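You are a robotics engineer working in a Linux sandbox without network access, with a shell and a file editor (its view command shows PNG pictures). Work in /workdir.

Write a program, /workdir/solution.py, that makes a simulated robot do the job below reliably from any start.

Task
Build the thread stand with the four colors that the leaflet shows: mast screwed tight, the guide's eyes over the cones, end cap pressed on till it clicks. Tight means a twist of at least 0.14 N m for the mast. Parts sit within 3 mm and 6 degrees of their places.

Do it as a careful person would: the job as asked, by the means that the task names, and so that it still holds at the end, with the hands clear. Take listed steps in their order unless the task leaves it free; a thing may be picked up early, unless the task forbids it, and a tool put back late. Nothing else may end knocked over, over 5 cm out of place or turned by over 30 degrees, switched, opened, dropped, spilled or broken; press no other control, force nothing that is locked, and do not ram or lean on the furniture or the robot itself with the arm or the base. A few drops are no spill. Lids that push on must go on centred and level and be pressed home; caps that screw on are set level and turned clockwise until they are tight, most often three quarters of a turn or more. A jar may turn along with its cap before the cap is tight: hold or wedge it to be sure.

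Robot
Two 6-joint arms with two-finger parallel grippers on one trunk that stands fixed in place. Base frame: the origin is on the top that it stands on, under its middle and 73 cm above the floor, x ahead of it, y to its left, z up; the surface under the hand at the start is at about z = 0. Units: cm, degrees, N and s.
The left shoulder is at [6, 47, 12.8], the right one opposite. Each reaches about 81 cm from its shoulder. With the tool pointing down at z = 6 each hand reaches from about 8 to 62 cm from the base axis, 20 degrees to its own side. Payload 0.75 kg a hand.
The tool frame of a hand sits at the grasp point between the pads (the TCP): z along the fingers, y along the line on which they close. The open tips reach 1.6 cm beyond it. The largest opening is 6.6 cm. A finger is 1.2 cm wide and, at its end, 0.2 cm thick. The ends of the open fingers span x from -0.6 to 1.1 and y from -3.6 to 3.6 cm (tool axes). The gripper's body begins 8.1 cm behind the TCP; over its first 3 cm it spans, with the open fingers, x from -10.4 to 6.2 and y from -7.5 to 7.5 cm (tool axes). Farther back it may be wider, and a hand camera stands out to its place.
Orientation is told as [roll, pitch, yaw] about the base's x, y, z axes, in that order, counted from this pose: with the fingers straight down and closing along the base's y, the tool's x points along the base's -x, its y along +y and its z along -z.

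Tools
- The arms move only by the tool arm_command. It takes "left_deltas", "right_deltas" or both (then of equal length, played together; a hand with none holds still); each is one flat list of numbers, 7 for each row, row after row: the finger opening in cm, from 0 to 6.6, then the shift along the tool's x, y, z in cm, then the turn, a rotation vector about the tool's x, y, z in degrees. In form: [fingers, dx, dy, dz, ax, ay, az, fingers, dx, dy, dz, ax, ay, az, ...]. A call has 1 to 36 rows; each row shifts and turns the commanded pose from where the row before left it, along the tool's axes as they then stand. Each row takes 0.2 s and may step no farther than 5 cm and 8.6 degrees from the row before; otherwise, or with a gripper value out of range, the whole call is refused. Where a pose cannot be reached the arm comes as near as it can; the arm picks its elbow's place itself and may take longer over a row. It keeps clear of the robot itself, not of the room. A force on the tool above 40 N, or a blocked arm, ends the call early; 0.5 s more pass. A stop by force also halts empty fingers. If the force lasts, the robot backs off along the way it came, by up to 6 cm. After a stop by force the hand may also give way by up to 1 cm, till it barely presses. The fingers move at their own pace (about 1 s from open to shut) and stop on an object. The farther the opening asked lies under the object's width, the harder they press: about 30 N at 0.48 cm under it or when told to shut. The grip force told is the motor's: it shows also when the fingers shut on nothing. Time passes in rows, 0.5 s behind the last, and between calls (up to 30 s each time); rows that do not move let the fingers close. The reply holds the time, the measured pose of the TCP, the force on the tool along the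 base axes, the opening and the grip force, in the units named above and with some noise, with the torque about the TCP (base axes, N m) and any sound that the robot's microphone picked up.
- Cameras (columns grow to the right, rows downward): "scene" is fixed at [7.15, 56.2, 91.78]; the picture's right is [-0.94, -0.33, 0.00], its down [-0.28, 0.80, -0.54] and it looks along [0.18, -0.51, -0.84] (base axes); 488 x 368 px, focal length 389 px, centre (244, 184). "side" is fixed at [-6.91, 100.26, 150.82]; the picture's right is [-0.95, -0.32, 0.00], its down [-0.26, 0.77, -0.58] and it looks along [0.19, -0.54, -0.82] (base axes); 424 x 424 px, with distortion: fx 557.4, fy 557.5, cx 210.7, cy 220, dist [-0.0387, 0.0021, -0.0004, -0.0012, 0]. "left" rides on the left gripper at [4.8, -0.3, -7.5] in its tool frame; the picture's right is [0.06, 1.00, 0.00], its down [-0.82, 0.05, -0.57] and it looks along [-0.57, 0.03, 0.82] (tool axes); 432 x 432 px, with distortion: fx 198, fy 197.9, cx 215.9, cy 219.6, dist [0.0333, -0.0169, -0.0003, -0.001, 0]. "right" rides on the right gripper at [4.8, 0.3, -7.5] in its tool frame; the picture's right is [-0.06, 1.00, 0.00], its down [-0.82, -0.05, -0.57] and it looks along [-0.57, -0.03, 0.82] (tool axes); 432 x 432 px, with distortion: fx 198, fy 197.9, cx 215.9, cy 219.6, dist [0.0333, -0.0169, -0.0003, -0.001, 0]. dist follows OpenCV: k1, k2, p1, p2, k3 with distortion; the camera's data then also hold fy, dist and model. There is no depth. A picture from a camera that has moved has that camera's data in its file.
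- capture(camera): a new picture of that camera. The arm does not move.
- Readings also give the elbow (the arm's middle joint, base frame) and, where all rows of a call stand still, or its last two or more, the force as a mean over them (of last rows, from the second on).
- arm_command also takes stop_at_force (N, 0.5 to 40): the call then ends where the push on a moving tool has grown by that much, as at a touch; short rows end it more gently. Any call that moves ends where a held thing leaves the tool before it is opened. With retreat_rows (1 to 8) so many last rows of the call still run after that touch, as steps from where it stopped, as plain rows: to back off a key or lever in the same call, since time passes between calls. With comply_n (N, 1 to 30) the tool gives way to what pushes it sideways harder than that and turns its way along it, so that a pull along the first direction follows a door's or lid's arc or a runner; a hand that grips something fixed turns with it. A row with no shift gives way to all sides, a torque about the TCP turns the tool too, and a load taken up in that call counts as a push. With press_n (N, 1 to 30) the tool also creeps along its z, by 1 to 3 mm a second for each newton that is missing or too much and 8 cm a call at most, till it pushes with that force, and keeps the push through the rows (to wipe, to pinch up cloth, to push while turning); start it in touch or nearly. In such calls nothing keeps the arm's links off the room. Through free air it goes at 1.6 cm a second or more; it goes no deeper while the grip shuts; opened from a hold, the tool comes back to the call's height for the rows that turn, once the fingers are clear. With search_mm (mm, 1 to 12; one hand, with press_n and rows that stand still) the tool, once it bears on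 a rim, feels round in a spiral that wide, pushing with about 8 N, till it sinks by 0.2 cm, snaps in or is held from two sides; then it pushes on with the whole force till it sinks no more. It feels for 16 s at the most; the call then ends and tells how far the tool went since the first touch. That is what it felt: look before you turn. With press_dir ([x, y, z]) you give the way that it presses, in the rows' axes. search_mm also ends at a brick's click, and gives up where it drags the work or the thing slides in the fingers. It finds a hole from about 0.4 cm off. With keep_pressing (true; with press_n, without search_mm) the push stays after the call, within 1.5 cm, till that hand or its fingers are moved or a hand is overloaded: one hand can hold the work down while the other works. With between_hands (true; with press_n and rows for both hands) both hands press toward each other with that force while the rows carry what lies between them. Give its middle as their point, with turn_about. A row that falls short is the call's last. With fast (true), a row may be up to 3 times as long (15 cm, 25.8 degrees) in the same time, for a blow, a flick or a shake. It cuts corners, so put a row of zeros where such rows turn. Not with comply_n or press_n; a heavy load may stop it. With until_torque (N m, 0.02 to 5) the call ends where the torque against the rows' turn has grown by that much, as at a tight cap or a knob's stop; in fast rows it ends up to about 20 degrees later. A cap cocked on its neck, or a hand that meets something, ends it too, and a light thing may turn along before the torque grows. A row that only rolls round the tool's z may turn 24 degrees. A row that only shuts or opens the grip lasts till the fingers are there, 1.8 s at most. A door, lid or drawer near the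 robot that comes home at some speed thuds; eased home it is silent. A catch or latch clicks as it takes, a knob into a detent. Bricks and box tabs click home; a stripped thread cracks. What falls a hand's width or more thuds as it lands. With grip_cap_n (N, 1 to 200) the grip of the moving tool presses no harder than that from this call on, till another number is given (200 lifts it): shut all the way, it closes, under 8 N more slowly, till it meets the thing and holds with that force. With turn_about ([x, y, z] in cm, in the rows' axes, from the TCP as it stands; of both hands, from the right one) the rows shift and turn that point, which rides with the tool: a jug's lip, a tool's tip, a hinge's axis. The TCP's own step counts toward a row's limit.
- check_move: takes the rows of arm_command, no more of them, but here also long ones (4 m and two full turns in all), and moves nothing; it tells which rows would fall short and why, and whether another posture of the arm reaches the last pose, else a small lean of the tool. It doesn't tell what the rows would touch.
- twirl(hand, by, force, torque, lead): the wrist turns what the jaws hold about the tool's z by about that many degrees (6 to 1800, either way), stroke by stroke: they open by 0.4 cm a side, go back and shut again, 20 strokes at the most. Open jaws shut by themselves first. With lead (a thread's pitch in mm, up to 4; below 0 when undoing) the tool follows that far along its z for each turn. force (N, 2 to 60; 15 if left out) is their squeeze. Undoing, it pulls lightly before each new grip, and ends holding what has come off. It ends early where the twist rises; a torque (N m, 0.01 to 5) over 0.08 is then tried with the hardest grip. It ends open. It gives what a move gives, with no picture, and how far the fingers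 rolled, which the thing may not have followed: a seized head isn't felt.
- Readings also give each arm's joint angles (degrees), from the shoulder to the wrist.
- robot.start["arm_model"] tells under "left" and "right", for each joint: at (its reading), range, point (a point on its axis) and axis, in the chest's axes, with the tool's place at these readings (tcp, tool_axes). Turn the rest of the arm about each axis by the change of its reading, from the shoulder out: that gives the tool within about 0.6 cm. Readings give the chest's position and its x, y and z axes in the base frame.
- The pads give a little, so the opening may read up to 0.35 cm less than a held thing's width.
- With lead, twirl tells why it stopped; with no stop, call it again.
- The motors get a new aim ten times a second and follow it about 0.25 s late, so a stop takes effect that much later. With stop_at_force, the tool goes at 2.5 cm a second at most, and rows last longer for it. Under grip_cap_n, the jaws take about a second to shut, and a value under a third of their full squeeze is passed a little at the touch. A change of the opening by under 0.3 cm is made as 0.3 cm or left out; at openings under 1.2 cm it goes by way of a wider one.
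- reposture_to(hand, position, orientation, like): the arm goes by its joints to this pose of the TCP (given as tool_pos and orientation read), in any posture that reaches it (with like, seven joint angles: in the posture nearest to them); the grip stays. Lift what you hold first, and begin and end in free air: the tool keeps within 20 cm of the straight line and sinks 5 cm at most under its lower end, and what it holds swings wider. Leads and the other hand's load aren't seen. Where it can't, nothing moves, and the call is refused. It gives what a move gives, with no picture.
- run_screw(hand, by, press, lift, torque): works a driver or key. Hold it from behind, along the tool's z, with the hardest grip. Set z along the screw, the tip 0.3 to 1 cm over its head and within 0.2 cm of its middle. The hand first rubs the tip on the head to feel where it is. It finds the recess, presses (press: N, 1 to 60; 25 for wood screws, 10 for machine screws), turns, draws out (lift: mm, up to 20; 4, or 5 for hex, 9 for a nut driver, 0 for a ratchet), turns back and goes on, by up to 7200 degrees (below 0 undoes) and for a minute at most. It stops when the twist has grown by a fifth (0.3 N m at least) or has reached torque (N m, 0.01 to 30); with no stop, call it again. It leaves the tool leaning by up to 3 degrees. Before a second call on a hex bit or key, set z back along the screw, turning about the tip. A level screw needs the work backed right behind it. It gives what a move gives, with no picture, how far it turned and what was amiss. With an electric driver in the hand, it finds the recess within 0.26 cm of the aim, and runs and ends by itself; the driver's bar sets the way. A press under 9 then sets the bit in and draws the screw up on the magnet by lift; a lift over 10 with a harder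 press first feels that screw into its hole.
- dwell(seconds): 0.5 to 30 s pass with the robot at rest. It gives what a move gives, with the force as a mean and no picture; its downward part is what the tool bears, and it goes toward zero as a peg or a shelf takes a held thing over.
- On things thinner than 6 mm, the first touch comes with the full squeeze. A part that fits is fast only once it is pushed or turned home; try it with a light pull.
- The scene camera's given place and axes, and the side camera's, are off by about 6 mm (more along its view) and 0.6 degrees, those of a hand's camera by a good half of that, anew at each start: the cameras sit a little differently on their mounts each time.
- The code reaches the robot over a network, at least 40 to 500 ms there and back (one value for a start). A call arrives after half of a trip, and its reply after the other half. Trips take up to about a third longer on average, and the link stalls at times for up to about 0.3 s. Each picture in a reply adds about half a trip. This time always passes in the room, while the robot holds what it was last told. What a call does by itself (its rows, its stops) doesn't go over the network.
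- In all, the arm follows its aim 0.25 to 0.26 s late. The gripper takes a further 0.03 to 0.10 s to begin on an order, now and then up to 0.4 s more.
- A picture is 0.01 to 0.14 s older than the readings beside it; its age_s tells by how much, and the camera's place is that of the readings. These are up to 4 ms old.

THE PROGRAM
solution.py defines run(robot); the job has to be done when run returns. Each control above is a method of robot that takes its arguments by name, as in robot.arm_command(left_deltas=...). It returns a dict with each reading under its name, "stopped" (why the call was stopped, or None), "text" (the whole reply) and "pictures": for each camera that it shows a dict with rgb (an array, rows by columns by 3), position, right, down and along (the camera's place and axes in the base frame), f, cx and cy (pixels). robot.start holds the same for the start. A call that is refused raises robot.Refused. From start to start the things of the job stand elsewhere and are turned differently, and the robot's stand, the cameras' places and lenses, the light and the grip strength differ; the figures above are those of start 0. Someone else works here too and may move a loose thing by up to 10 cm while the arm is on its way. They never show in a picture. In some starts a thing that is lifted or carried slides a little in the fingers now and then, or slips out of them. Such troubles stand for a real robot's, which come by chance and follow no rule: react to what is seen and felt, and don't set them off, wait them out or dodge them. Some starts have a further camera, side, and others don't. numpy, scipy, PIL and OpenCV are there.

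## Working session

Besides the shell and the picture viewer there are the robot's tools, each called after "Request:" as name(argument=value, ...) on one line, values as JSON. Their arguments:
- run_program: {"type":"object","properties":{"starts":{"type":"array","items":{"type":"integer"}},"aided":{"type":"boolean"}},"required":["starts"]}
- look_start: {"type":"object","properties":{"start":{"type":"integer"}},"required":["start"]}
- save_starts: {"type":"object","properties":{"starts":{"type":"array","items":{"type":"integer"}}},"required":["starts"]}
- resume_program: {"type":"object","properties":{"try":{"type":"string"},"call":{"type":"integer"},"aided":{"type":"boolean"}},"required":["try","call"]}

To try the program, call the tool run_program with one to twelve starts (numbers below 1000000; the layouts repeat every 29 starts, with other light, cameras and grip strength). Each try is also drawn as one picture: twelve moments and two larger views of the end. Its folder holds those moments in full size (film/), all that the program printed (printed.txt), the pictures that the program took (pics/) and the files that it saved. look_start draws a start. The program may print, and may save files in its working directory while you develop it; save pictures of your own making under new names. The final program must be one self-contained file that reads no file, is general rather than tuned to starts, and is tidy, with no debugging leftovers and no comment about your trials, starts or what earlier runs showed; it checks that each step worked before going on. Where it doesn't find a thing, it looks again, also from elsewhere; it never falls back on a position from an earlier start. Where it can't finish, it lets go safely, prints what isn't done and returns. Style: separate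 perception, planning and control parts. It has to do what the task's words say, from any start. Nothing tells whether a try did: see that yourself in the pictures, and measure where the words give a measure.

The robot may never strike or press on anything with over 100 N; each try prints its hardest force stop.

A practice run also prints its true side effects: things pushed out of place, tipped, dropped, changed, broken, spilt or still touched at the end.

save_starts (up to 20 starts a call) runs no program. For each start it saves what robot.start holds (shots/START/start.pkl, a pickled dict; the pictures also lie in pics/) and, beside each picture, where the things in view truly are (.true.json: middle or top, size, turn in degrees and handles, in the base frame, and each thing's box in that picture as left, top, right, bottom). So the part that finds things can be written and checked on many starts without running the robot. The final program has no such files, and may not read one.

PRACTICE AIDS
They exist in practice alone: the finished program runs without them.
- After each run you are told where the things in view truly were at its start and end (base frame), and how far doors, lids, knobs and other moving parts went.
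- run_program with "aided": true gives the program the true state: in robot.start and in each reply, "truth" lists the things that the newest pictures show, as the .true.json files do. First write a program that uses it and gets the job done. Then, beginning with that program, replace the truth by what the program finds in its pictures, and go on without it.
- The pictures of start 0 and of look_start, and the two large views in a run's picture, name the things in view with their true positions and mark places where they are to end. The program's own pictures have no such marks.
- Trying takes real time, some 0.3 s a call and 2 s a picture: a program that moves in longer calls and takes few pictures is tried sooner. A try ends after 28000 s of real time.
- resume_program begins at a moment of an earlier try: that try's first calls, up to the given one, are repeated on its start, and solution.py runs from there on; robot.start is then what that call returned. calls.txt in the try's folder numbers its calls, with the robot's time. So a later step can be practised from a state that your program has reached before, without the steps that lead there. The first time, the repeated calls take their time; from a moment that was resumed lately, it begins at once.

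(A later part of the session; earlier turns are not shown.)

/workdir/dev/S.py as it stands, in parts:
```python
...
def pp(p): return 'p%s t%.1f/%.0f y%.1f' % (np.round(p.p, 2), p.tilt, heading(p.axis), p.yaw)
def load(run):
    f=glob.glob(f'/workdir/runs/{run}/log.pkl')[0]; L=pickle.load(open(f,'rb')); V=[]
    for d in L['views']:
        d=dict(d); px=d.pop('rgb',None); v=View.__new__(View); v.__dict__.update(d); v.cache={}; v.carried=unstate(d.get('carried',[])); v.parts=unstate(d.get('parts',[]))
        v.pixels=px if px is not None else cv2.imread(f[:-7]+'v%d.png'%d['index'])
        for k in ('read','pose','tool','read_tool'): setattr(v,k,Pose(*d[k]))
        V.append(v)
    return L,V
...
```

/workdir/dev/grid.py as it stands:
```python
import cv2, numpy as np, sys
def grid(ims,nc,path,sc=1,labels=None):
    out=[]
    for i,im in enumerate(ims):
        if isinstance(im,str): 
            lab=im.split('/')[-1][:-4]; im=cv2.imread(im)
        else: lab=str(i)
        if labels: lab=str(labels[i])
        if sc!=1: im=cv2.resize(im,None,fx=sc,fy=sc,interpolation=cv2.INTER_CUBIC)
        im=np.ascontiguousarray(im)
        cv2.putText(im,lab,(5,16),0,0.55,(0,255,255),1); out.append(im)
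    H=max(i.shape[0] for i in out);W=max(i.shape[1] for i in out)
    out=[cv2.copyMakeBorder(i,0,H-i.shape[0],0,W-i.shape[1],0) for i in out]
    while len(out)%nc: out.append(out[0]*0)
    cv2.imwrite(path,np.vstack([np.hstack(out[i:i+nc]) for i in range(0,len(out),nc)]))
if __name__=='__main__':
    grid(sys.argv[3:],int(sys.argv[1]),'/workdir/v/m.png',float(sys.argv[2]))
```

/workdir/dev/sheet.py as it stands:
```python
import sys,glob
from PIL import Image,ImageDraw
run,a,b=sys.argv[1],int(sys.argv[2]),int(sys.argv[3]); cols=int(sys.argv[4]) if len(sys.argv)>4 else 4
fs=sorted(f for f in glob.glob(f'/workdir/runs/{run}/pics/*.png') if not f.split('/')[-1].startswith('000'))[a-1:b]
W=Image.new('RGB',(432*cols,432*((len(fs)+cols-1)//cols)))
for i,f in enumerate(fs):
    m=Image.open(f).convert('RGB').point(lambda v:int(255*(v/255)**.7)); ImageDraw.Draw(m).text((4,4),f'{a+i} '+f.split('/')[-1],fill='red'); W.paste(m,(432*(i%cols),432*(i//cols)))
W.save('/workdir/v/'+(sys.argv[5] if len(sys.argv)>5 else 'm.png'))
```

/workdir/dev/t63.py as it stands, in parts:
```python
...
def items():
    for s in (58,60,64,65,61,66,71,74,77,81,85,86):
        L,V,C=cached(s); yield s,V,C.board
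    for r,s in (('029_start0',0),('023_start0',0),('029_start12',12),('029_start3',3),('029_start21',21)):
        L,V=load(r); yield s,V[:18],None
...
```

```bash
cd /workdir/dev && cat > t121.py <<'EOF'
from S import *
import sys, glob, re
np.set_printoptions(suppress=True, linewidth=200, precision=2)
rows=[]
for f in sorted(glob.glob('/workdir/runs/0[45][038]_*/log.pkl')+glob.glob('/workdir/runs/059*/log.pkl')):
    try: L=pickle.load(open(f,'rb'))
    except Exception as e: continue
    marks=sorted((n[0],int(k[4:])) for k,n in L['marks'].items() if k.startswith('step'))
    calls=[c for c in L['calls'] if 'clock' in c[2]]
    for i in range(2,len(calls)):
        n,k,r=calls[i]
        for h in ('left','right'):
            if h+'_deltas' not in k: continue
            p=calls[i-1]; pp=calls[i-2]
            if h+'_deltas' in p[1] and p[1][h+'_deltas'][0]==0 and k[h+'_deltas'][0]>1 and len(k[h+'_deltas'])==14:
                step=max([s for m,s in marks if m<=n],default=-1)
                kind='screw' if 'grip_cap_n' in k else ['holder']*4+['cone']*4+['mast','guide','cap']
                if kind!='screw': kind=kind[step]
                z0,z1,z2=[c[2][h+'_tool_pos'][2] for c in (pp,p,calls[i])]
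                rows.append((kind,f.split('/')[3],n,r[h+'_joint angles'][3],z1-z0,z2-z0,np.hypot(*(np.array(r[h+'_tool_pos'])-pp[2][h+'_tool_pos'])[:2]),z0))
import collections
for kind in ('holder','cone','mast','screw','guide','cap'):
    for lo,hi in ((0,35),(35,50),(50,180)):
        a=np.array([r[3:] for r in rows if r[0]==kind and lo<=r[3]<hi])
        if len(a): print(kind,(lo,hi),len(a),'relax dz',np.percentile(a[:,1],[0,5,50,95,100]),'total dz',np.percentile(a[:,2],[0,5,50,95,100]),'side',np.percentile(a[:,3],[50,95,100]))
for r in sorted(rows,key=lambda r:-r[4])[:15]: print(r)
EOF
OMP_NUM_THREADS=1 python3 t121.py
```

```text
holder (35, 50) 3 relax dz [0.1  0.13 0.37 0.45 0.46] total dz [0.13 0.16 0.41 0.45 0.46] side [0.1  0.14 0.14]
holder (50, 180) 277 relax dz [-0.05 -0.01  0.01  0.32 16.08] total dz [-0.1  -0.01  0.03  0.43 15.96] side [ 0.05  0.3  26.96]
cone (35, 50) 10 relax dz [-0.2  -0.11  0.08 10.87 11.58] total dz [-0.18 -0.1   0.16 10.98 11.7 ] side [ 0.07 27.72 31.45]
cone (50, 180) 297 relax dz [-0.19 -0.02  0.01  0.39 17.1 ] total dz [-0.22 -0.01  0.04  0.48 17.17] side [ 0.05  0.22 15.85]
mast (0, 35) 32 relax dz [-0.03 -0.01  0.    0.04  0.09] total dz [-0.36 -0.26  0.05  0.52  0.92] side [0.08 0.23 0.4 ]
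mast (35, 50) 10 relax dz [-0.01 -0.01  0.01  0.14  0.18] total dz [-0.16 -0.09  0.02  0.36  0.42] side [0.09 0.41 0.53]
mast (50, 180) 21 relax dz [-0.03 -0.01  0.    0.01  0.03] total dz [-0.02 -0.02  0.01  0.06  0.26] side [0.03 0.1  0.14]
screw (0, 35) 192 relax dz [-0.04 -0.01  0.    0.02  0.32] total dz [-0.96 -0.43  0.01  0.39  0.66] side [0.05 0.15 0.22]
screw (35, 50) 169 relax dz [-0.02 -0.01  0.    0.08  0.4 ] total dz [-0.48 -0.1   0.04  0.4   0.63] side [0.05 0.15 0.27]
screw (50, 180) 180 relax dz [-0.12 -0.01  0.    0.01  0.23] total dz [-0.2  -0.02  0.01  0.16  0.4 ] side [0.04 0.12 0.2 ]
guide (35, 50) 14 relax dz [-0.09 -0.03  0.02  2.48  2.55] total dz [-0.05 -0.    0.08  2.49  2.51] side [0.04 5.1  6.45]
guide (50, 180) 93 relax dz [-0.08 -0.01  0.01  0.16 19.41] total dz [-0.14 -0.02  0.02  0.29 19.42] side [ 0.05  0.17 11.95]
cap (0, 35) 1 relax dz [0.27 0.27 0.27 0.27 0.27] total dz [0.27 0.27 0.27 0.27 0.27] side [0.08 0.08 0.08]
cap (35, 50) 10 relax dz [0.   0.   0.02 0.35 0.44] total dz [0.01 0.01 0.07 0.34 0.35] side [0.03 0.1  0.13]
cap (50, 180) 96 relax dz [-0.15 -0.06  0.   16.14 25.83] total dz [-0.25 -0.11  0.01 16.17 25.93] side [ 0.05 11.02 23.3 ]
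('cap', '053_start1', 597, 54.7, 25.83, 25.93, np.float64(21.89554520901455), 6.85)
('guide', '053_start23', 569, 74.2, 19.41, 19.419999999999998, np.float64(11.953765097240284), 6.55)
('cap', '053_start9', 723, 75.1, 19.17, 19.189999999999998, np.float64(16.497711962572264), 6.92)
('cap', '053_start12', 640, 87.4, 18.54, 18.72, np.float64(9.861465408345765), 6.52)
('cap', '053_start21', 748, 80.0, 18.51, 18.53, np.float64(23.300871228346804), 7.0)
('cap', '053_start5', 738, 90.4, 17.92, 18.02, np.float64(14.489889578599277), 6.86)
('cone', '053_start23', 324, 74.5, 17.1, 17.17, np.float64(15.846024738084944), 11.78)
('holder', '053_start1', 158, 80.4, 16.080000000000002, 15.96, np.float64(26.96406682976439), 7.77)
('cone', '053_start12', 328, 76.8, 15.749999999999998, 15.78, np.float64(13.928549816833051), 11.9)
('cap', '053_start25', 632, 85.5, 15.55, 15.559999999999999, np.float64(15.359938150917147), 6.98)
('cone', '053_start5', 210, 70.2, 15.17, 15.389999999999999, np.float64(8.967078677027427), 11.92)
('cap', '053_start11', 562, 94.5, 12.73, 12.969999999999999, np.float64(2.8822560607968177), 6.64)
('cone', '053_start9', 176, 76.4, 12.66, 12.690000000000001, np.float64(11.448047868523261), 12.41)
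('cone', '053_start4', 203, 81.1, 12.36, 12.419999999999998, np.float64(8.727365008981808), 12.3)
('holder', '053_start12', 37, 92.0, 11.959999999999999, 11.83, np.float64(25.22941537174415), 7.65)
```

```bash
cd /workdir && cat runs/058_start179/printed.txt; ls runs/058_start179/pics | grep png | sed -n 80,104p | tr '\n' ' '; echo; awk '{print}' runs/058_start179/calls.txt | awk '$4=="capture"{n++; $0=$0" pic" n} {print}' | sed -n '335,440p' | awk '{printf "%s:%s%s ", $1, substr($4,1,1), $5}'; cd dev; OMP_NUM_THREADS=1 python3 sheet.py 058_start179 86 97 4 g179
```

```text
The leaflet shows: blue, white, black, beige
thread guide: there is no room to set the thread guide down
thread guide: there is no room to set the thread guide down
thread guide: there is no room to set the thread guide down
thread guide: there is no room to set the thread guide down
thread guide: there is no room to set the thread guide down
thread guide: there is no room to set the thread guide down
Stopped: gave up on the thread guide. Not done: thread guide, end cap.
The hands are not parked: there is no room to set the thread guide down.
289_left.png 304_left.png 308_left.png 314_left.png 316_left.png 388_left.png 391_left.png 396_left.png 398_left.png 404_left.png 406_left.png 411_left.png 414_left.png 416_left.png 418_left.png 420_left.png 429_left.png 432_left.png 434_left.png 436_left.png 438_left.png 444_right.png 446_right.png 448_right.png 450_right.png 
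335:a 336:a 337:a 338:a 339:a 340:a 341:a 342:a 343:a 344:a 345:a 346:a 347:a 348:cpic81 349:a 350:cpic82 351:a 352:a 353:a 354:a 355:cpic83 356:a 357:cpic84 358:a 359:a 360:a 361:a 362:a 363:cpic85 364:a 365:cpic86 366:a 367:a 368:a 369:a 370:cpic87 371:a 372:cpic88 373:a 374:cpic89 375:a 376:cpic90 377:a 378:cpic91 379:a 380:a 381:a 382:a 383:a 384:a 385:a 386:a 387:cpic92 388:a 389:a 390:cpic93 391:a 392:cpic94 393:a 394:cpic95 395:a 396:cpic96 397:a 398:a 399:a 400:a 401:cpic97 402:a 403:cpic98 404:a 405:cpic99 406:a 407:cpic100 408:a 409:cpic101 410:a 411:cpic102 412:a 413:cpic103 414:a 415:cpic104 416:a 417:a 418:cpic105 419:a 420:a 421:cpic106 422:a 423:cpic107 424:a 425:cpic108 426:a 427:cpic109 428:a 429:cpic110 430:a 431:cpic111 432:a 433:cpic112 434:a 435:cpic113 436:a 437:a 438:cpic114 439:a 440:a Traceback (most recent call last):
    format = EXTENSION[ext]
             ~~~~~~~~~^^^^^
KeyError: ''

The above exception was the direct cause of the following exception:

Traceback (most recent call last):
  File "/workdir/dev/sheet.py", line 8, in <module>
    W.save('/workdir/v/'+(sys.argv[5] if len(sys.argv)>5 else 'm.png'))
    ~~~~~~^^^^^^^^^^^^^^^^^^^^^^^^^^^^^^^^^^^^^^^^^^^^^^^^^^^^^^^^^^^^^
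ValueError: unknown file extension: 
```

View /workdir/v/g179.png

```text
The path /workdir/v/g179.png does not exist. Please provide a valid path.
```

```bash
cd /workdir/dev; cat sheet.py; OMP_NUM_THREADS=1 python3 sheet.py 058_start179 85 96 4 g179.png
```

```text
import sys,glob
from PIL import Image,ImageDraw
run,a,b=sys.argv[1],int(sys.argv[2]),int(sys.argv[3]); cols=int(sys.argv[4]) if len(sys.argv)>4 else 4
fs=sorted(f for f in glob.glob(f'/workdir/runs/{run}/pics/*.png') if not f.split('/')[-1].startswith('000'))[a-1:b]
W=Image.new('RGB',(432*cols,432*((len(fs)+cols-1)//cols)))
for i,f in enumerate(fs):
    m=Image.open(f).convert('RGB').point(lambda v:int(255*(v/255)**.7)); ImageDraw.Draw(m).text((4,4),f'{a+i} '+f.split('/')[-1],fill='red'); W.paste(m,(432*(i%cols),432*(i//cols)))
W.save('/workdir/v/'+(sys.argv[5] if len(sys.argv)>5 else 'm.png'))
```

View /workdir/v/g179.png

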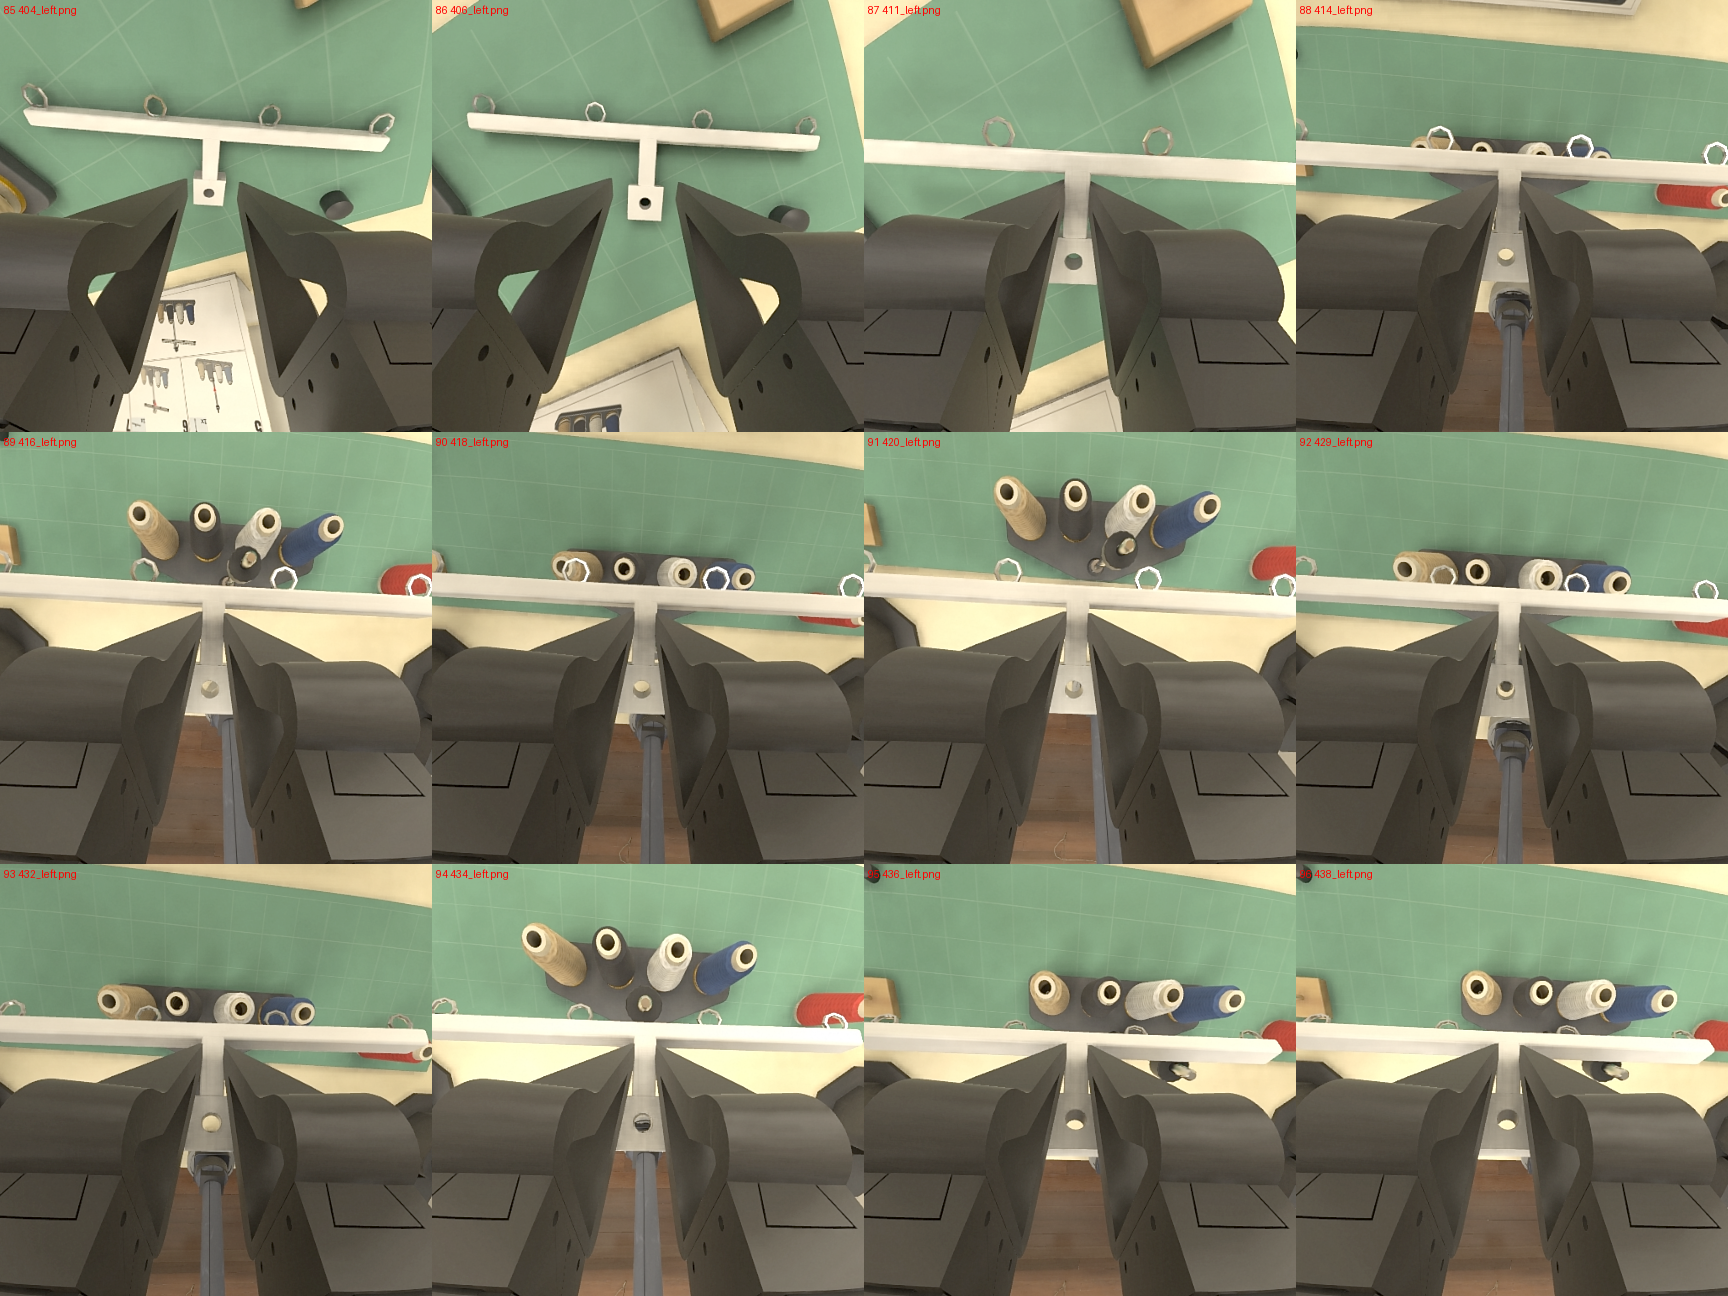

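```bash
cd /workdir; sed -n '400,445p' runs/058_start179/calls.txt | awk '{printf "%s:%s:%s ", $1, $2, substr($4,1,1)}'; echo; ls runs/058_start179/pics | grep png | wc -l; grep -c capture runs/058_start179/calls.txt; ls runs/058_start179/pics | grep png | tr '\n' ' '
cat > solution.py <<'EOF'
def run(robot):
    r = robot.start
    print(r["clock"] if "clock" in r else None, *[r.get("left_" + k) for k in ("tool_pos", "orientation", "contact_force", "opening", "gripper_force", "joint angles")])
    r = robot.capture(camera="scene")
    print([x for x in r["truth"] if x["name"] in ("mast", "thread guide")])
    r = robot.dwell(seconds=3)
    r = robot.capture(camera="scene")
    print([x for x in r["truth"] if x["name"] in ("thread guide",)])
EOF
```

```text
400:596.7:a 401:596.8:c 402:599.2:a 403:599.3:c 404:605.1:a 405:605.1:c 406:608.6:a 407:608.6:c 408:610.6:a 409:610.7:c 410:614.7:a 411:614.8:c 412:617.2:a 413:617.2:c 414:621.0:a 415:621.1:c 416:624.1:a 417:625.4:a 418:625.4:c 419:627.8:a 420:628.6:a 421:628.6:c 422:631.0:a 423:631.1:c 424:636.9:a 425:637.0:c 426:640.4:a 427:640.4:c 428:642.5:a 429:642.5:c 430:646.1:a 431:646.2:c 432:648.6:a 433:648.6:c 434:652.5:a 435:652.5:c 436:655.5:a 437:656.7:a 438:656.8:c 439:659.0:a 440:659.8:a 441:659.9:c 442:662.3:a 443:662.3:c 444:668.2:a 445:668.2:c 
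145
141
000_left.png 000_right.png 000_scene.png 000_side.png 001_left.png 002_right.png 005_left.png 006_right.png 009_left.png 010_right.png 013_left.png 014_right.png 016_left.png 017_right.png 020_left.png 021_right.png 023_left.png 024_right.png 027_left.png 028_right.png 030_left.png 031_right.png 035_left.png 041_left.png 044_left.png 056_left.png 059_left.png 064_left.png 066_left.png 072_left.png 075_left.png 085_left.png 087_left.png 092_left.png 095_left.png 100_left.png 103_left.png 111_left.png 114_left.png 118_left.png 121_left.png 125_left.png 128_left.png 137_left.png 140_left.png 144_left.png 148_right.png 153_right.png 156_right.png 165_right.png 167_right.png 172_right.png 174_right.png 180_right.png 182_right.png 191_right.png 193_right.png 197_right.png 200_right.png 205_right.png 208_right.png 216_right.png 218_right.png 223_right.png 225_right.png 230_right.png 233_right.png 239_right.png 243_left.png 248_left.png 250_left.png 260_left.png 262_left.png 266_left.png 268_left.png 274_left.png 276_left.png 278_left.png 287_left.png 289_left.png 304_left.png 308_left.png 314_left.png 316_left.png 388_left.png 391_left.png 396_left.png 398_left.png 404_left.png 406_left.png 411_left.png 414_left.png 416_left.png 418_left.png 420_left.png 429_left.png 432_left.png 434_left.png 436_left.png 438_left.png 444_right.png 446_right.png 448_right.png 450_right.png 452_right.png 454_right.png 456_right.png 459_right.png 462_left.png 465_right.png 467_right.png 469_right.png 471_right.png 473_right.png 475_right.png 477_right.png 479_right.png 483_left.png 486_right.png 488_right.png 490_right.png 492_right.png 494_right.png 496_right.png 498_right.png 500_right.png 503_left.png 507_right.png 509_right.png 511_right.png 513_right.png 515_right.png 517_right.png 519_right.png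 521_right.png 524_left.png 527_right.png 529_right.png 532_right.png 534_right.png 536_right.png 538_right.png 540_right.png 542_right.png 545_left.png 
```

Request:
resume_program(try="058_start179", call=377, aided=true)

```text
start 179: the program ran to its end; ended at 567 s after 3 calls; force stops 0; side effects: cs guide is still touched; picture: runs/064_start179/film.png
truly, at the start (base frame, cm): cone stand base middle [27.3, 2.3, 4.8], turned 92.0 degrees; cone holder middle [36.2, 44.4, 3.0], turned 6.0 degrees; cone holder middle [26.0, 32.8, 3.0], turned -90.0 degrees; cone holder middle [34.8, 24.0, 3.0], turned -90.0 degrees; cone holder middle [44.2, 26.0, 3.0], turned -127.0 degrees; blue thread cone middle [43.2, -24.9, 6.1], turned 41.0 degrees; white thread cone middle [26.0, -19.5, 6.1], turned -90.0 degrees; black thread cone middle [37.8, -38.8, 6.1], turned 123.0 degrees; beige thread cone middle [35.0, -19.5, 6.1], turned -90.0 degrees; thread guide middle [43.2, 2.0, 1.6], turned -90.0 degrees; mast middle [27.0, 41.8, 13.8], turned -90.0 degrees; end cap middle [43.9, 39.5, 1.9], turned -49.0 degrees; red thread cone middle [26.0, -28.5, 6.1], turned -90.0 degrees; green work board middle [34.5, 2.0, 0.5], turned -90.0 degrees; leaflet middle [62.6, 5.2, 13.3], turned -89.0 degrees; peg block middle [27.0, 41.8, 2.5], turned -90.0 degrees
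truly, at the end (base frame, cm): cone stand base middle [27.1, 2.3, 4.8], turned 91.0 degrees; cone holder middle [29.4, 13.5, 4.6], turned 57.0 degrees; cone holder middle [29.6, 6.1, 4.6], turned 159.0 degrees; cone holder middle [29.7, -1.4, 4.6], turned -118.0 degrees; cone holder middle [29.8, -8.9, 4.6], turned -160.0 degrees; blue thread cone middle [29.7, -9.0, 8.1], turned 86.0 degrees; white thread cone middle [29.7, -1.4, 8.1], turned -77.0 degrees; black thread cone middle [29.8, 6.1, 8.1], turned 122.0 degrees; beige thread cone middle [29.4, 13.4, 8.1], turned -12.0 degrees; thread guide middle [18.2, 5.3, 29.7], turned 91.0 degrees; mast middle [23.4, 2.2, 15.0], turned -101.0 degrees; end cap middle [43.9, 39.5, 1.9], turned -49.0 degrees; red thread cone middle [26.0, -28.5, 6.1], turned -90.0 degrees; green work board middle [34.5, 2.0, 0.5], turned -90.0 degrees
563.7 [18.19, 5.39, 31.43] [-0.2, 13.8, -179.5] [2.3, -9.7, 3.6] 1.07 32.9 [79.9, 17.0, 0.0, 51.3, -14.5, 108.9, -104.7]
[{'name': 'thread guide', 'centre': [18.2, 5.3, 29.7], 'size': [24.4, 8.3, 1.4], 'yaw': 91.0, 'tilt': 17, 'foot_top_z': [27.8, 31.6]}, {'name': 'mast', 'centre': [23.4, 2.2, 15.0], 'size': [2.6, 2.6, 22.5], 'yaw': -101.0, 'tilt': 0, 'foot_top_z': [3.7, 26.2]}]
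[{'name': 'thread guide', 'centre': [18.2, 5.3, 29.7], 'size': [24.4, 8.3, 1.4], 'yaw': 91.0, 'tilt': 17, 'foot_top_z': [27.8, 31.6]}]
```

Request:
resume_program(try="058_start179", call=386, aided=true)

```text
start 179: the program ran to its end; ended at 576 s after 3 calls; force stops 0; side effects: cs guide is still touched; picture: runs/065_start179/film.png
truly, at the start (base frame, cm): cone stand base middle [27.3, 2.3, 4.8], turned 92.0 degrees; cone holder middle [36.2, 44.4, 3.0], turned 6.0 degrees; cone holder middle [26.0, 32.8, 3.0], turned -90.0 degrees; cone holder middle [34.8, 24.0, 3.0], turned -90.0 degrees; cone holder middle [44.2, 26.0, 3.0], turned -127.0 degrees; blue thread cone middle [43.2, -24.9, 6.1], turned 41.0 degrees; white thread cone middle [26.0, -19.5, 6.1], turned -90.0 degrees; black thread cone middle [37.8, -38.8, 6.1], turned 123.0 degrees; beige thread cone middle [35.0, -19.5, 6.1], turned -90.0 degrees; thread guide middle [43.2, 2.0, 1.6], turned -90.0 degrees; mast middle [27.0, 41.8, 13.8], turned -90.0 degrees; end cap middle [43.9, 39.5, 1.9], turned -49.0 degrees; red thread cone middle [26.0, -28.5, 6.1], turned -90.0 degrees; green work board middle [34.5, 2.0, 0.5], turned -90.0 degrees; leaflet middle [62.6, 5.2, 13.3], turned -89.0 degrees; peg block middle [27.0, 41.8, 2.5], turned -90.0 degrees
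truly, at the end (base frame, cm): cone stand base middle [27.1, 2.3, 4.8], turned 91.0 degrees; cone holder middle [29.4, 13.5, 4.6], turned 57.0 degrees; cone holder middle [29.6, 6.1, 4.6], turned 159.0 degrees; cone holder middle [29.7, -1.4, 4.6], turned -118.0 degrees; cone holder middle [29.8, -8.9, 4.6], turned -160.0 degrees; blue thread cone middle [29.7, -9.0, 8.1], turned 86.0 degrees; white thread cone middle [29.7, -1.4, 8.1], turned -77.0 degrees; black thread cone middle [29.8, 6.1, 8.1], turned 122.0 degrees; beige thread cone middle [29.4, 13.4, 8.1], turned -12.0 degrees; thread guide middle [26.3, 2.3, 25.5], turned 92.0 degrees; mast middle [23.4, 2.2, 15.0], turned -101.0 degrees; end cap middle [43.9, 39.5, 1.9], turned -49.0 degrees; green work board middle [34.5, 2.0, 0.5], turned -90.0 degrees; red thread cone middle [26.0, -28.5, 6.1], turned -90.0 degrees; leaflet middle [62.6, 5.2, 13.3], turned -89.0 degrees
572.2 [26.25, 2.45, 27.24] [-1.3, 14.3, -179.1] [2.2, -3.3, 3.2] 1.07 32.9 [71.2, 28.0, 0.0, 42.3, -14.6, 105.9, -112.2]
[{'name': 'thread guide', 'centre': [26.3, 2.3, 25.5], 'size': [24.4, 8.3, 1.4], 'yaw': 92.0, 'tilt': 16, 'foot_top_z': [23.5, 27.5]}, {'name': 'mast', 'centre': [23.4, 2.2, 15.0], 'size': [2.6, 2.6, 22.5], 'yaw': -101.0, 'tilt': 0, 'foot_top_z': [3.7, 26.2]}]
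[{'name': 'thread guide', 'centre': [26.3, 2.3, 25.5], 'size': [24.4, 8.3, 1.4], 'yaw': 92.0, 'tilt': 16, 'foot_top_z': [23.4, 27.5]}]
```

Request:
resume_program(try="058_start179", call=389, aided=true)

```text
start 179: the program ran to its end; ended at 579 s after 3 calls; force stops 0; side effects: cs guide is still touched; picture: runs/066_start179/film.png
truly, at the start (base frame, cm): cone stand base middle [27.3, 2.3, 4.8], turned 92.0 degrees; cone holder middle [36.2, 44.4, 3.0], turned 6.0 degrees; cone holder middle [26.0, 32.8, 3.0], turned -90.0 degrees; cone holder middle [34.8, 24.0, 3.0], turned -90.0 degrees; cone holder middle [44.2, 26.0, 3.0], turned -127.0 degrees; blue thread cone middle [43.2, -24.9, 6.1], turned 41.0 degrees; white thread cone middle [26.0, -19.5, 6.1], turned -90.0 degrees; black thread cone middle [37.8, -38.8, 6.1], turned 123.0 degrees; beige thread cone middle [35.0, -19.5, 6.1], turned -90.0 degrees; thread guide middle [43.2, 2.0, 1.6], turned -90.0 degrees; mast middle [27.0, 41.8, 13.8], turned -90.0 degrees; end cap middle [43.9, 39.5, 1.9], turned -49.0 degrees; red thread cone middle [26.0, -28.5, 6.1], turned -90.0 degrees; green work board middle [34.5, 2.0, 0.5], turned -90.0 degrees; leaflet middle [62.6, 5.2, 13.3], turned -89.0 degrees; peg block middle [27.0, 41.8, 2.5], turned -90.0 degrees
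truly, at the end (base frame, cm): cone stand base middle [27.1, 2.3, 4.8], turned 91.0 degrees; cone holder middle [29.4, 13.5, 4.6], turned 57.0 degrees; cone holder middle [29.6, 6.1, 4.6], turned 159.0 degrees; cone holder middle [29.7, -1.4, 4.6], turned -118.0 degrees; cone holder middle [29.8, -8.9, 4.6], turned -160.0 degrees; blue thread cone middle [29.7, -9.0, 8.1], turned 86.0 degrees; white thread cone middle [29.7, -1.4, 8.1], turned -77.0 degrees; black thread cone middle [29.8, 6.1, 8.1], turned 122.0 degrees; beige thread cone middle [29.4, 13.4, 8.1], turned -12.0 degrees; thread guide middle [25.9, 2.3, 27.9], turned 91.0 degrees; mast middle [23.4, 2.2, 15.0], turned -101.0 degrees; end cap middle [43.9, 39.5, 1.9], turned -49.0 degrees; red thread cone middle [26.0, -28.5, 6.1], turned -90.0 degrees; green work board middle [34.5, 2.0, 0.5], turned -90.0 degrees; leaflet middle [62.6, 5.2, 13.3], turned -89.0 degrees
575.5 [25.87, 2.49, 29.52] [2.1, 15.7, -178.9] [-3.1, 10.5, -7.8] 1.07 32.9 [71.8, 26.1, 0.0, 41.2, -14.9, 105.4, -112.3]
[{'name': 'thread guide', 'centre': [25.9, 2.3, 27.8], 'size': [24.4, 8.3, 1.4], 'yaw': 91.0, 'tilt': 18, 'foot_top_z': [25.4, 30.2]}, {'name': 'mast', 'centre': [23.4, 2.2, 15.0], 'size': [2.6, 2.6, 22.5], 'yaw': -101.0, 'tilt': 0, 'foot_top_z': [3.7, 26.2]}]
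[{'name': 'thread guide', 'centre': [25.9, 2.3, 27.9], 'size': [24.4, 8.3, 1.4], 'yaw': 91.0, 'tilt': 18, 'foot_top_z': [25.5, 30.3]}]
```

Request:
resume_program(try="058_start179", call=395, aided=true)

```text
start 179: the program ran to its end; ended at 589 s after 3 calls; force stops 0; side effects: cs guide is still touched; picture: runs/067_start179/film.png
truly, at the start (base frame, cm): cone stand base middle [27.3, 2.3, 4.8], turned 92.0 degrees; cone holder middle [36.2, 44.4, 3.0], turned 6.0 degrees; cone holder middle [26.0, 32.8, 3.0], turned -90.0 degrees; cone holder middle [34.8, 24.0, 3.0], turned -90.0 degrees; cone holder middle [44.2, 26.0, 3.0], turned -127.0 degrees; blue thread cone middle [43.2, -24.9, 6.1], turned 41.0 degrees; white thread cone middle [26.0, -19.5, 6.1], turned -90.0 degrees; black thread cone middle [37.8, -38.8, 6.1], turned 123.0 degrees; beige thread cone middle [35.0, -19.5, 6.1], turned -90.0 degrees; thread guide middle [43.2, 2.0, 1.6], turned -90.0 degrees; mast middle [27.0, 41.8, 13.8], turned -90.0 degrees; end cap middle [43.9, 39.5, 1.9], turned -49.0 degrees; red thread cone middle [26.0, -28.5, 6.1], turned -90.0 degrees; green work board middle [34.5, 2.0, 0.5], turned -90.0 degrees; leaflet middle [62.6, 5.2, 13.3], turned -89.0 degrees; peg block middle [27.0, 41.8, 2.5], turned -90.0 degrees
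truly, at the end (base frame, cm): cone stand base middle [27.1, 2.3, 4.8], turned 91.0 degrees; cone holder middle [29.4, 13.5, 4.6], turned 57.0 degrees; cone holder middle [29.6, 6.1, 4.6], turned 159.0 degrees; cone holder middle [29.7, -1.4, 4.6], turned -118.0 degrees; cone holder middle [29.8, -8.9, 4.6], turned -160.0 degrees; blue thread cone middle [29.7, -9.0, 8.1], turned 86.0 degrees; white thread cone middle [29.7, -1.4, 8.1], turned -77.0 degrees; black thread cone middle [29.8, 6.1, 8.1], turned 122.0 degrees; beige thread cone middle [29.4, 13.4, 8.1], turned -12.0 degrees; thread guide middle [23.9, 10.2, 27.9], turned 91.0 degrees; mast middle [23.4, 2.2, 15.0], turned -101.0 degrees; end cap middle [43.9, 39.5, 1.9], turned -49.0 degrees; red thread cone middle [26.0, -28.5, 6.1], turned -90.0 degrees; green work board middle [34.5, 2.0, 0.5], turned -90.0 degrees; peg block middle [27.0, 41.8, 2.5], turned -90.0 degrees; leaflet middle [62.6, 5.2, 13.3], turned -89.0 degrees
585.6 [23.79, 10.31, 29.66] [2.3, 15.5, -178.6] [2.7, -7.7, 2.8] 1.07 33.4 [70.9, 5.7, 0.0, 71.2, -14.1, 95.8, -110.4]
[{'name': 'thread guide', 'centre': [23.9, 10.1, 27.9], 'size': [24.4, 8.3, 1.4], 'yaw': 91.0, 'tilt': 18, 'foot_top_z': [25.5, 30.4]}, {'name': 'mast', 'centre': [23.4, 2.2, 15.0], 'size': [2.6, 2.6, 22.5], 'yaw': -101.0, 'tilt': 0, 'foot_top_z': [3.7, 26.2]}]
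[{'name': 'thread guide', 'centre': [23.9, 10.2, 27.9], 'size': [24.4, 8.3, 1.4], 'yaw': 91.0, 'tilt': 18, 'foot_top_z': [25.5, 30.4]}]
```

```bash
cd /workdir; cat src/40_fit.py; grep -n "def fit_load" -A45 src/*.py | cut -d- -f3- | head -80
```

```text
# ======================================================================================
# Perception: fitting shapes to pictures
# ======================================================================================
QUARTER_TURN = np.array([[0.0, -1.0], [1.0, 0.0]])


def before_lens(local, nearest=0.7):
    """The part of a convex piece, in a camera's frame, that lies ahead of it."""
    ahead = local[:, 2] > nearest
    a, b = local[ahead][::len(local) // 200 + 1, None], local[~ahead][::len(local) // 200 + 1]
    cuts = a + (b - a) * (nearest - a[..., 2:]) / (b[:, 2:] - a[..., 2:])
    return np.vstack([local[ahead], cuts.reshape(-1, 3)])


def hulls_of(view, pieces):
    """Outlines of convex pieces in the undistorted picture: (corners, their points in space)."""
    found = []
    for points in pieces:
        local = before_lens(view.pose.local(points))
        if len(local) >= 3:
            xy = local[:, :2] / local[:, 2:] * view.focal[0]
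            order = cv2.convexHull(xy.astype(np.float32), returnPoints=False)[:, 0]
            if len(order) >= 3:
                found.append((xy[order], view.pose(local[order])))
    return found


def covered(xy, corners, margin):
    """Which points lie in a convex outline grown by a margin (pixels)."""
    hit = ((xy > corners.min(0) - margin - 1) & (xy < corners.max(0) + margin + 1)).all(1)
    if hit.any():
        out = unit(np.roll(corners, -1, 0) - corners) @ QUARTER_TURN
        hit[hit] = (xy[hit] @ out.T - np.sum(corners * out, 1)).max(1) < margin
    return hit


def finger_hulls(view):
    if "fingers" not in view.cache:
        view.cache["fingers"] = hulls_of(view, [view.tool(p) for p in finger_shape(round(view.opening, 1)).pieces])
    return view.cache["fingers"]


def blockers(view, others, target=None):
    """Outlines of the fingers, their load and those other parts that may stand in front of a point."""
    limit = np.inf if target is None else np.linalg.norm(target - view.pose.p)
    pieces = [part.pose(piece) for part in [*others, *view.carried] for piece in part.shape.solids
              if part.shape not in (BASE, PEG_BLOCK, LEAFLET)]
    return finger_hulls(view) + hulls_of(view, [p for p in pieces if np.linalg.norm(p.mean(0) - view.pose.p) < limit])


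def look_alike_hulls(view, shape, others):
    """Outlines of the parts against which a shape doesn't stand out."""
    return hulls_of(view, [part.pose(piece) for part in others for piece in part.shape.pieces
                           if part.shape is not LEAFLET and set(shape.materials) & set(part.shape.materials)])


def hidden(view, points, hulls, margin=3.0):
    """Which points lie outside the picture or behind one of these outlines."""
    local = view.pose.local(points)
    xy = local[:, :2] / np.maximum(local[:, 2:], 0.5) * view.focal[0]
    out = ~view.inside(view.project(points), 4)
    for corners, _ in hulls:
        out |= covered(xy, corners, margin)
    return out


def contour(view, pieces, in_front, masks=(), spacing=2.5, margin=3.0):
    """Points along the joint outline of convex pieces, with their outward normals in the picture.
    What lies behind the outlines `in_front`, or within those of the `masks`, is left out."""
    hulls = hulls_of(view, pieces)
    points, normals = [np.zeros((0, 3))], [np.zeros((0, 2))]
    for hull in hulls:
        corners, space = (np.vstack([loop, loop[:1]]) for loop in hull)
        beyond = (np.abs(corners) > view.size / 2) * np.sign(corners)
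        in_sight = ~(beyond[1:] * beyond[:-1] > 0).any(1)
        sides = np.minimum(np.linalg.norm(np.diff(corners, axis=0), axis=1), 400)
        length = np.r_[0, np.cumsum(sides * in_sight + 1e-6)]
        count = int(np.clip(length[-1] / spacing, 16, 300))
        at = np.interp((np.arange(count) + 0.5) * length[-1] / count, length, np.arange(len(length)))
        edge = np.minimum(at.astype(int), len(corners) - 2)
        along = space[edge + 1] - space[edge]
        found = space[edge] + along * (at - edge)[:, None]
        normal = unit(view.project(found + 0.01 * unit(along)) - view.project(found)) @ QUARTER_TURN
        keep = ~hidden(view, found, in_front, margin) & (length[-1] > 20)
        local = view.pose.local(found)
        xy = local[:, :2] / local[:, 2:] * view.focal[0]
        for other, _ in hulls:
            keep &= ~covered(xy + normal, other, 0.0)
        for other, _ in masks:
            keep &= ~covered(xy, other, 1.0)
        points.append(found[keep])
        normals.append(normal[keep])
    return np.vstack(points), np.vstack(normals)


def find_edges(view, uv, normal, inside, reach, faint=False):
    """Along each normal, the colour step that leaves the region `inside`, or any step where there is no
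    such region or its edge is faint: (offset, quality)."""
    offsets = np.arange(-reach - 3, reach + 3.01, 0.5)
    tangent = normal @ QUARTER_TURN
    lines = (uv[:, None, None] + normal[:, None, None] * offsets[:, None, None]
             + tangent[:, None, None] * np.array([[-1.0], [0.0], [1.0]]))
    colour = ndimage.gaussian_filter1d(sample(view.tone(), lines).mean(2), 1.2, axis=1)
    step = np.linalg.norm(colour[:, 7:-3] - colour[:, 3:-7], axis=2)
    score = np.sqrt(step) * 0.5
    if inside is not None:
        member = sample(inside, lines).mean(2)
        leaving = member[:, :-10] + member[:, 1:-9] - member[:, 10:] - member[:, 9:-1]
        score *= np.maximum(leaving, 0.5 * np.reshape(faint, (-1, 1)))
    score *= (step >= np.roll(step, 1, 1)) & (step >= np.roll(step, -1, 1))
    score *= 1 / (1 + (offsets[5:-5] / (1.5 * reach)) ** 2)
    shift, strength = peak_offsets(score, offsets[5:-5], step)
    return shift, np.clip(strength / 0.25, 0, 1) ** 2 * view.inside(uv + normal * shift[:, None], 3)


def outlines(view, shape, pose, in_front, alike):
    """The edges that a shape should show: (points, normals, the region that they bound or None, which
    points may be too faint to see). Faint are shiny pieces and what stands before the outlines `alike`."""
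    def faces_camera(rim, facing):
        return (pose.R @ facing) @ unit(view.pose.p - pose(rim.mean(0))) > 0.3

    masks = hulls_of(view, [pose(piece) for piece in shape.plain])
    points, normals = contour(view, [pose(piece) for piece in shape.pieces], in_front, masks)
    found = [(points, normals, view.share(*shape.materials), hidden(view, points, alike, 1.0)),
             contour(view, [pose(piece) for piece in shape.shiny], in_front, spacing=1.5) + (None, True)]
    for rim, facing in shape.holes:
        if faces_camera(rim, facing):
            points, normals = contour(view, [pose(rim)], in_front)
            found.append((points, -normals, view.light(), False))
    for rim, facing in shape.rims:
        # From closer by, a rim shows double.
        if faces_camera(rim, facing) and np.linalg.norm(view.pose.p - pose(rim.mean(0))) > 11:
            over = [pose(piece) for piece in shape.pieces + shape.plain
                    if (piece @ facing).min() > rim[0] @ facing - 0.01]
            found.append(contour(view, [pose(rim)], in_front + hulls_of(view, over), (), 1.0, 1.0) + (None, False))
    return [edges for edges in found if len(edges[0]) >= 6]


class Fit:
    """A fitted pose with the share of the outline that bears it out, how many points that is, a grade
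    that also counts how closely they do, and its support: what speaks for it less what speaks against it."""

    def __init__(self, pose, misfits=()):
        misfits = np.r_[misfits, np.inf]
        self.pose, self.share, self.count = pose, np.mean(misfits < 1.0), int(np.sum(misfits < 1.0))
        self.grade = np.mean(1 / (1 + (misfits / 0.7) ** 2))
        self.support = (self.grade - 0.35) * len(misfits)

    def holds(self, share=0.55, count=25):
        return self.share >= share and self.count >= count


def best_fit(fits):
    return max(fits, key=lambda fit: fit.grade)


def fit_pose(views, shape, prior, spread, others=(), reaches=(6, 3, 2), start=None, pivot=(0, 0, 0)):
    """Moves a shape until its outline lies on the edges in the pictures. `spread` is how far it may stray
    from the prior pose: turn (degrees) about its point `pivot`, and shift (cm), along the base's axes."""
    pose, weights = start or prior, np.array(spread, float) ** -2.0
    target = None if shape is BASE else pose(shape.pieces[0].mean(0))
    obstructions = [(blockers(view, others, target), look_alike_hulls(view, shape, others)) for view in views]
    for reach in reaches:
        slopes, misfits, qualities, faint = [], [], [], []
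        for view, (in_front, alike) in zip(views, obstructions):
            for points, normal, inside, excused in outlines(view, shape, pose, in_front, alike):
                uv = view.project(points)
                offset, quality = find_edges(view, uv, normal, inside, reach, excused)
                push = np.stack([np.sum((view.project(points + 0.01 * e) - uv) * normal, 1)
                                 for e in np.eye(3)], 1) / 0.01
                slopes.append(np.hstack([np.radians(cross(points - pose(pivot), push)), push]))
                misfits.append(offset)
                qualities.append(quality)
                faint.append(np.broadcast_to(excused, len(points)))
        if not slopes:
            return Fit(pose)
        slope, misfit, quality = np.vstack(slopes), np.concatenate(misfits), np.concatenate(qualities)
        strayed, step = np.r_[rotvec(pose.R @ prior.R.T), pose(pivot) - prior(pivot)], np.zeros(6)
        for scale in reach * np.array([1.0, 0.6, 0.4, 0.3, 0.25]):
            weight = quality / (1 + ((misfit - slope @ step) / scale) ** 2) ** 2 / max(scale, 1.0) ** 2
            step = np.linalg.solve(slope.T @ (slope * weight[:, None]) + np.diag(weights),
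                                   slope.T @ (misfit * weight) - weights * strayed)
        pose = pose.turned(step[:3], pose(pivot)).shifted(step[3:])
    left = np.where(quality > 0.3, np.abs(misfit - slope @ step), np.inf)
    return Fit(pose, left[(left < 1.0) | ~np.concatenate(faint)])
src/55_room.py:67:def fit_load(view, load, others):
    """Finds a held part in the hand's picture; it may have slid or pivoted between the pads.
    Before the boss, whose edge is much like its own, the mast's socket can't be made out."""
    def fitted(prior, **options):
        spread = (3, 3, 0.01 if load.shape is MAST else 3, 0.25, 0.25, 0.4)
        fit = fit_pose([view], load.shape, prior, spread, others, pivot=prior.local(pads), **options)
        return fit if pinched(view, load.shape, fit.pose) else Fit(prior)

    prior, pads = view.tool @ load.pose, view.tool([0, 0, 1.1])
    bases = [part.pose for part in others if part.shape is BASE]
    if load.shape is MAST and any(flat_distance(backdrop(view, prior, base), BOSS) < 2.4 for base in bases):
        view.carried = [Part(MAST, prior)]
        return False
    starts = [prior] + [prior.turned(turn, pads) for turn in ring(1.0, 0.0, count=4) if load.shape is MAST]
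    fit = best_fit(fitted(prior, start=start) for start in starts)
    if fit.share < 0.75 or load.shape is MAST:  # its dark collar may seem to fit where it has slid away
        fit = better_fit(fit, [fitted(slip, reaches=WIDE_SEARCH)
                               for slip in likely_slips(view, load.shape, prior, pads)])
    load.unseen = 0 if fit.holds(0.45, 20) else load.unseen + 1
    if not load.unseen:
        load.pose = view.tool.inverse() @ fit.pose
    view.carried = [Part(load.shape, view.tool @ load.pose)]
    return not load.unseen


class Room:
    """The board and the parts that lie about or are fitted to the base."""

    def __init__(self, calibration):
        self.calibration, self.parts = calibration, []
        self.feet = [chain.shoulder for chain in calibration.chains.values()]

    @property
    def board(self):
        return self.calibration.board

    def all(self, shape):
        return [part for part in self.parts if part.shape is shape]

    def one(self, shape):
        for part in self.all(shape):
            return part
        raise Trouble(f"the {shape.name} is not in sight")

    def others(self, part):
        return [other for other in self.parts if other is not part]
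```

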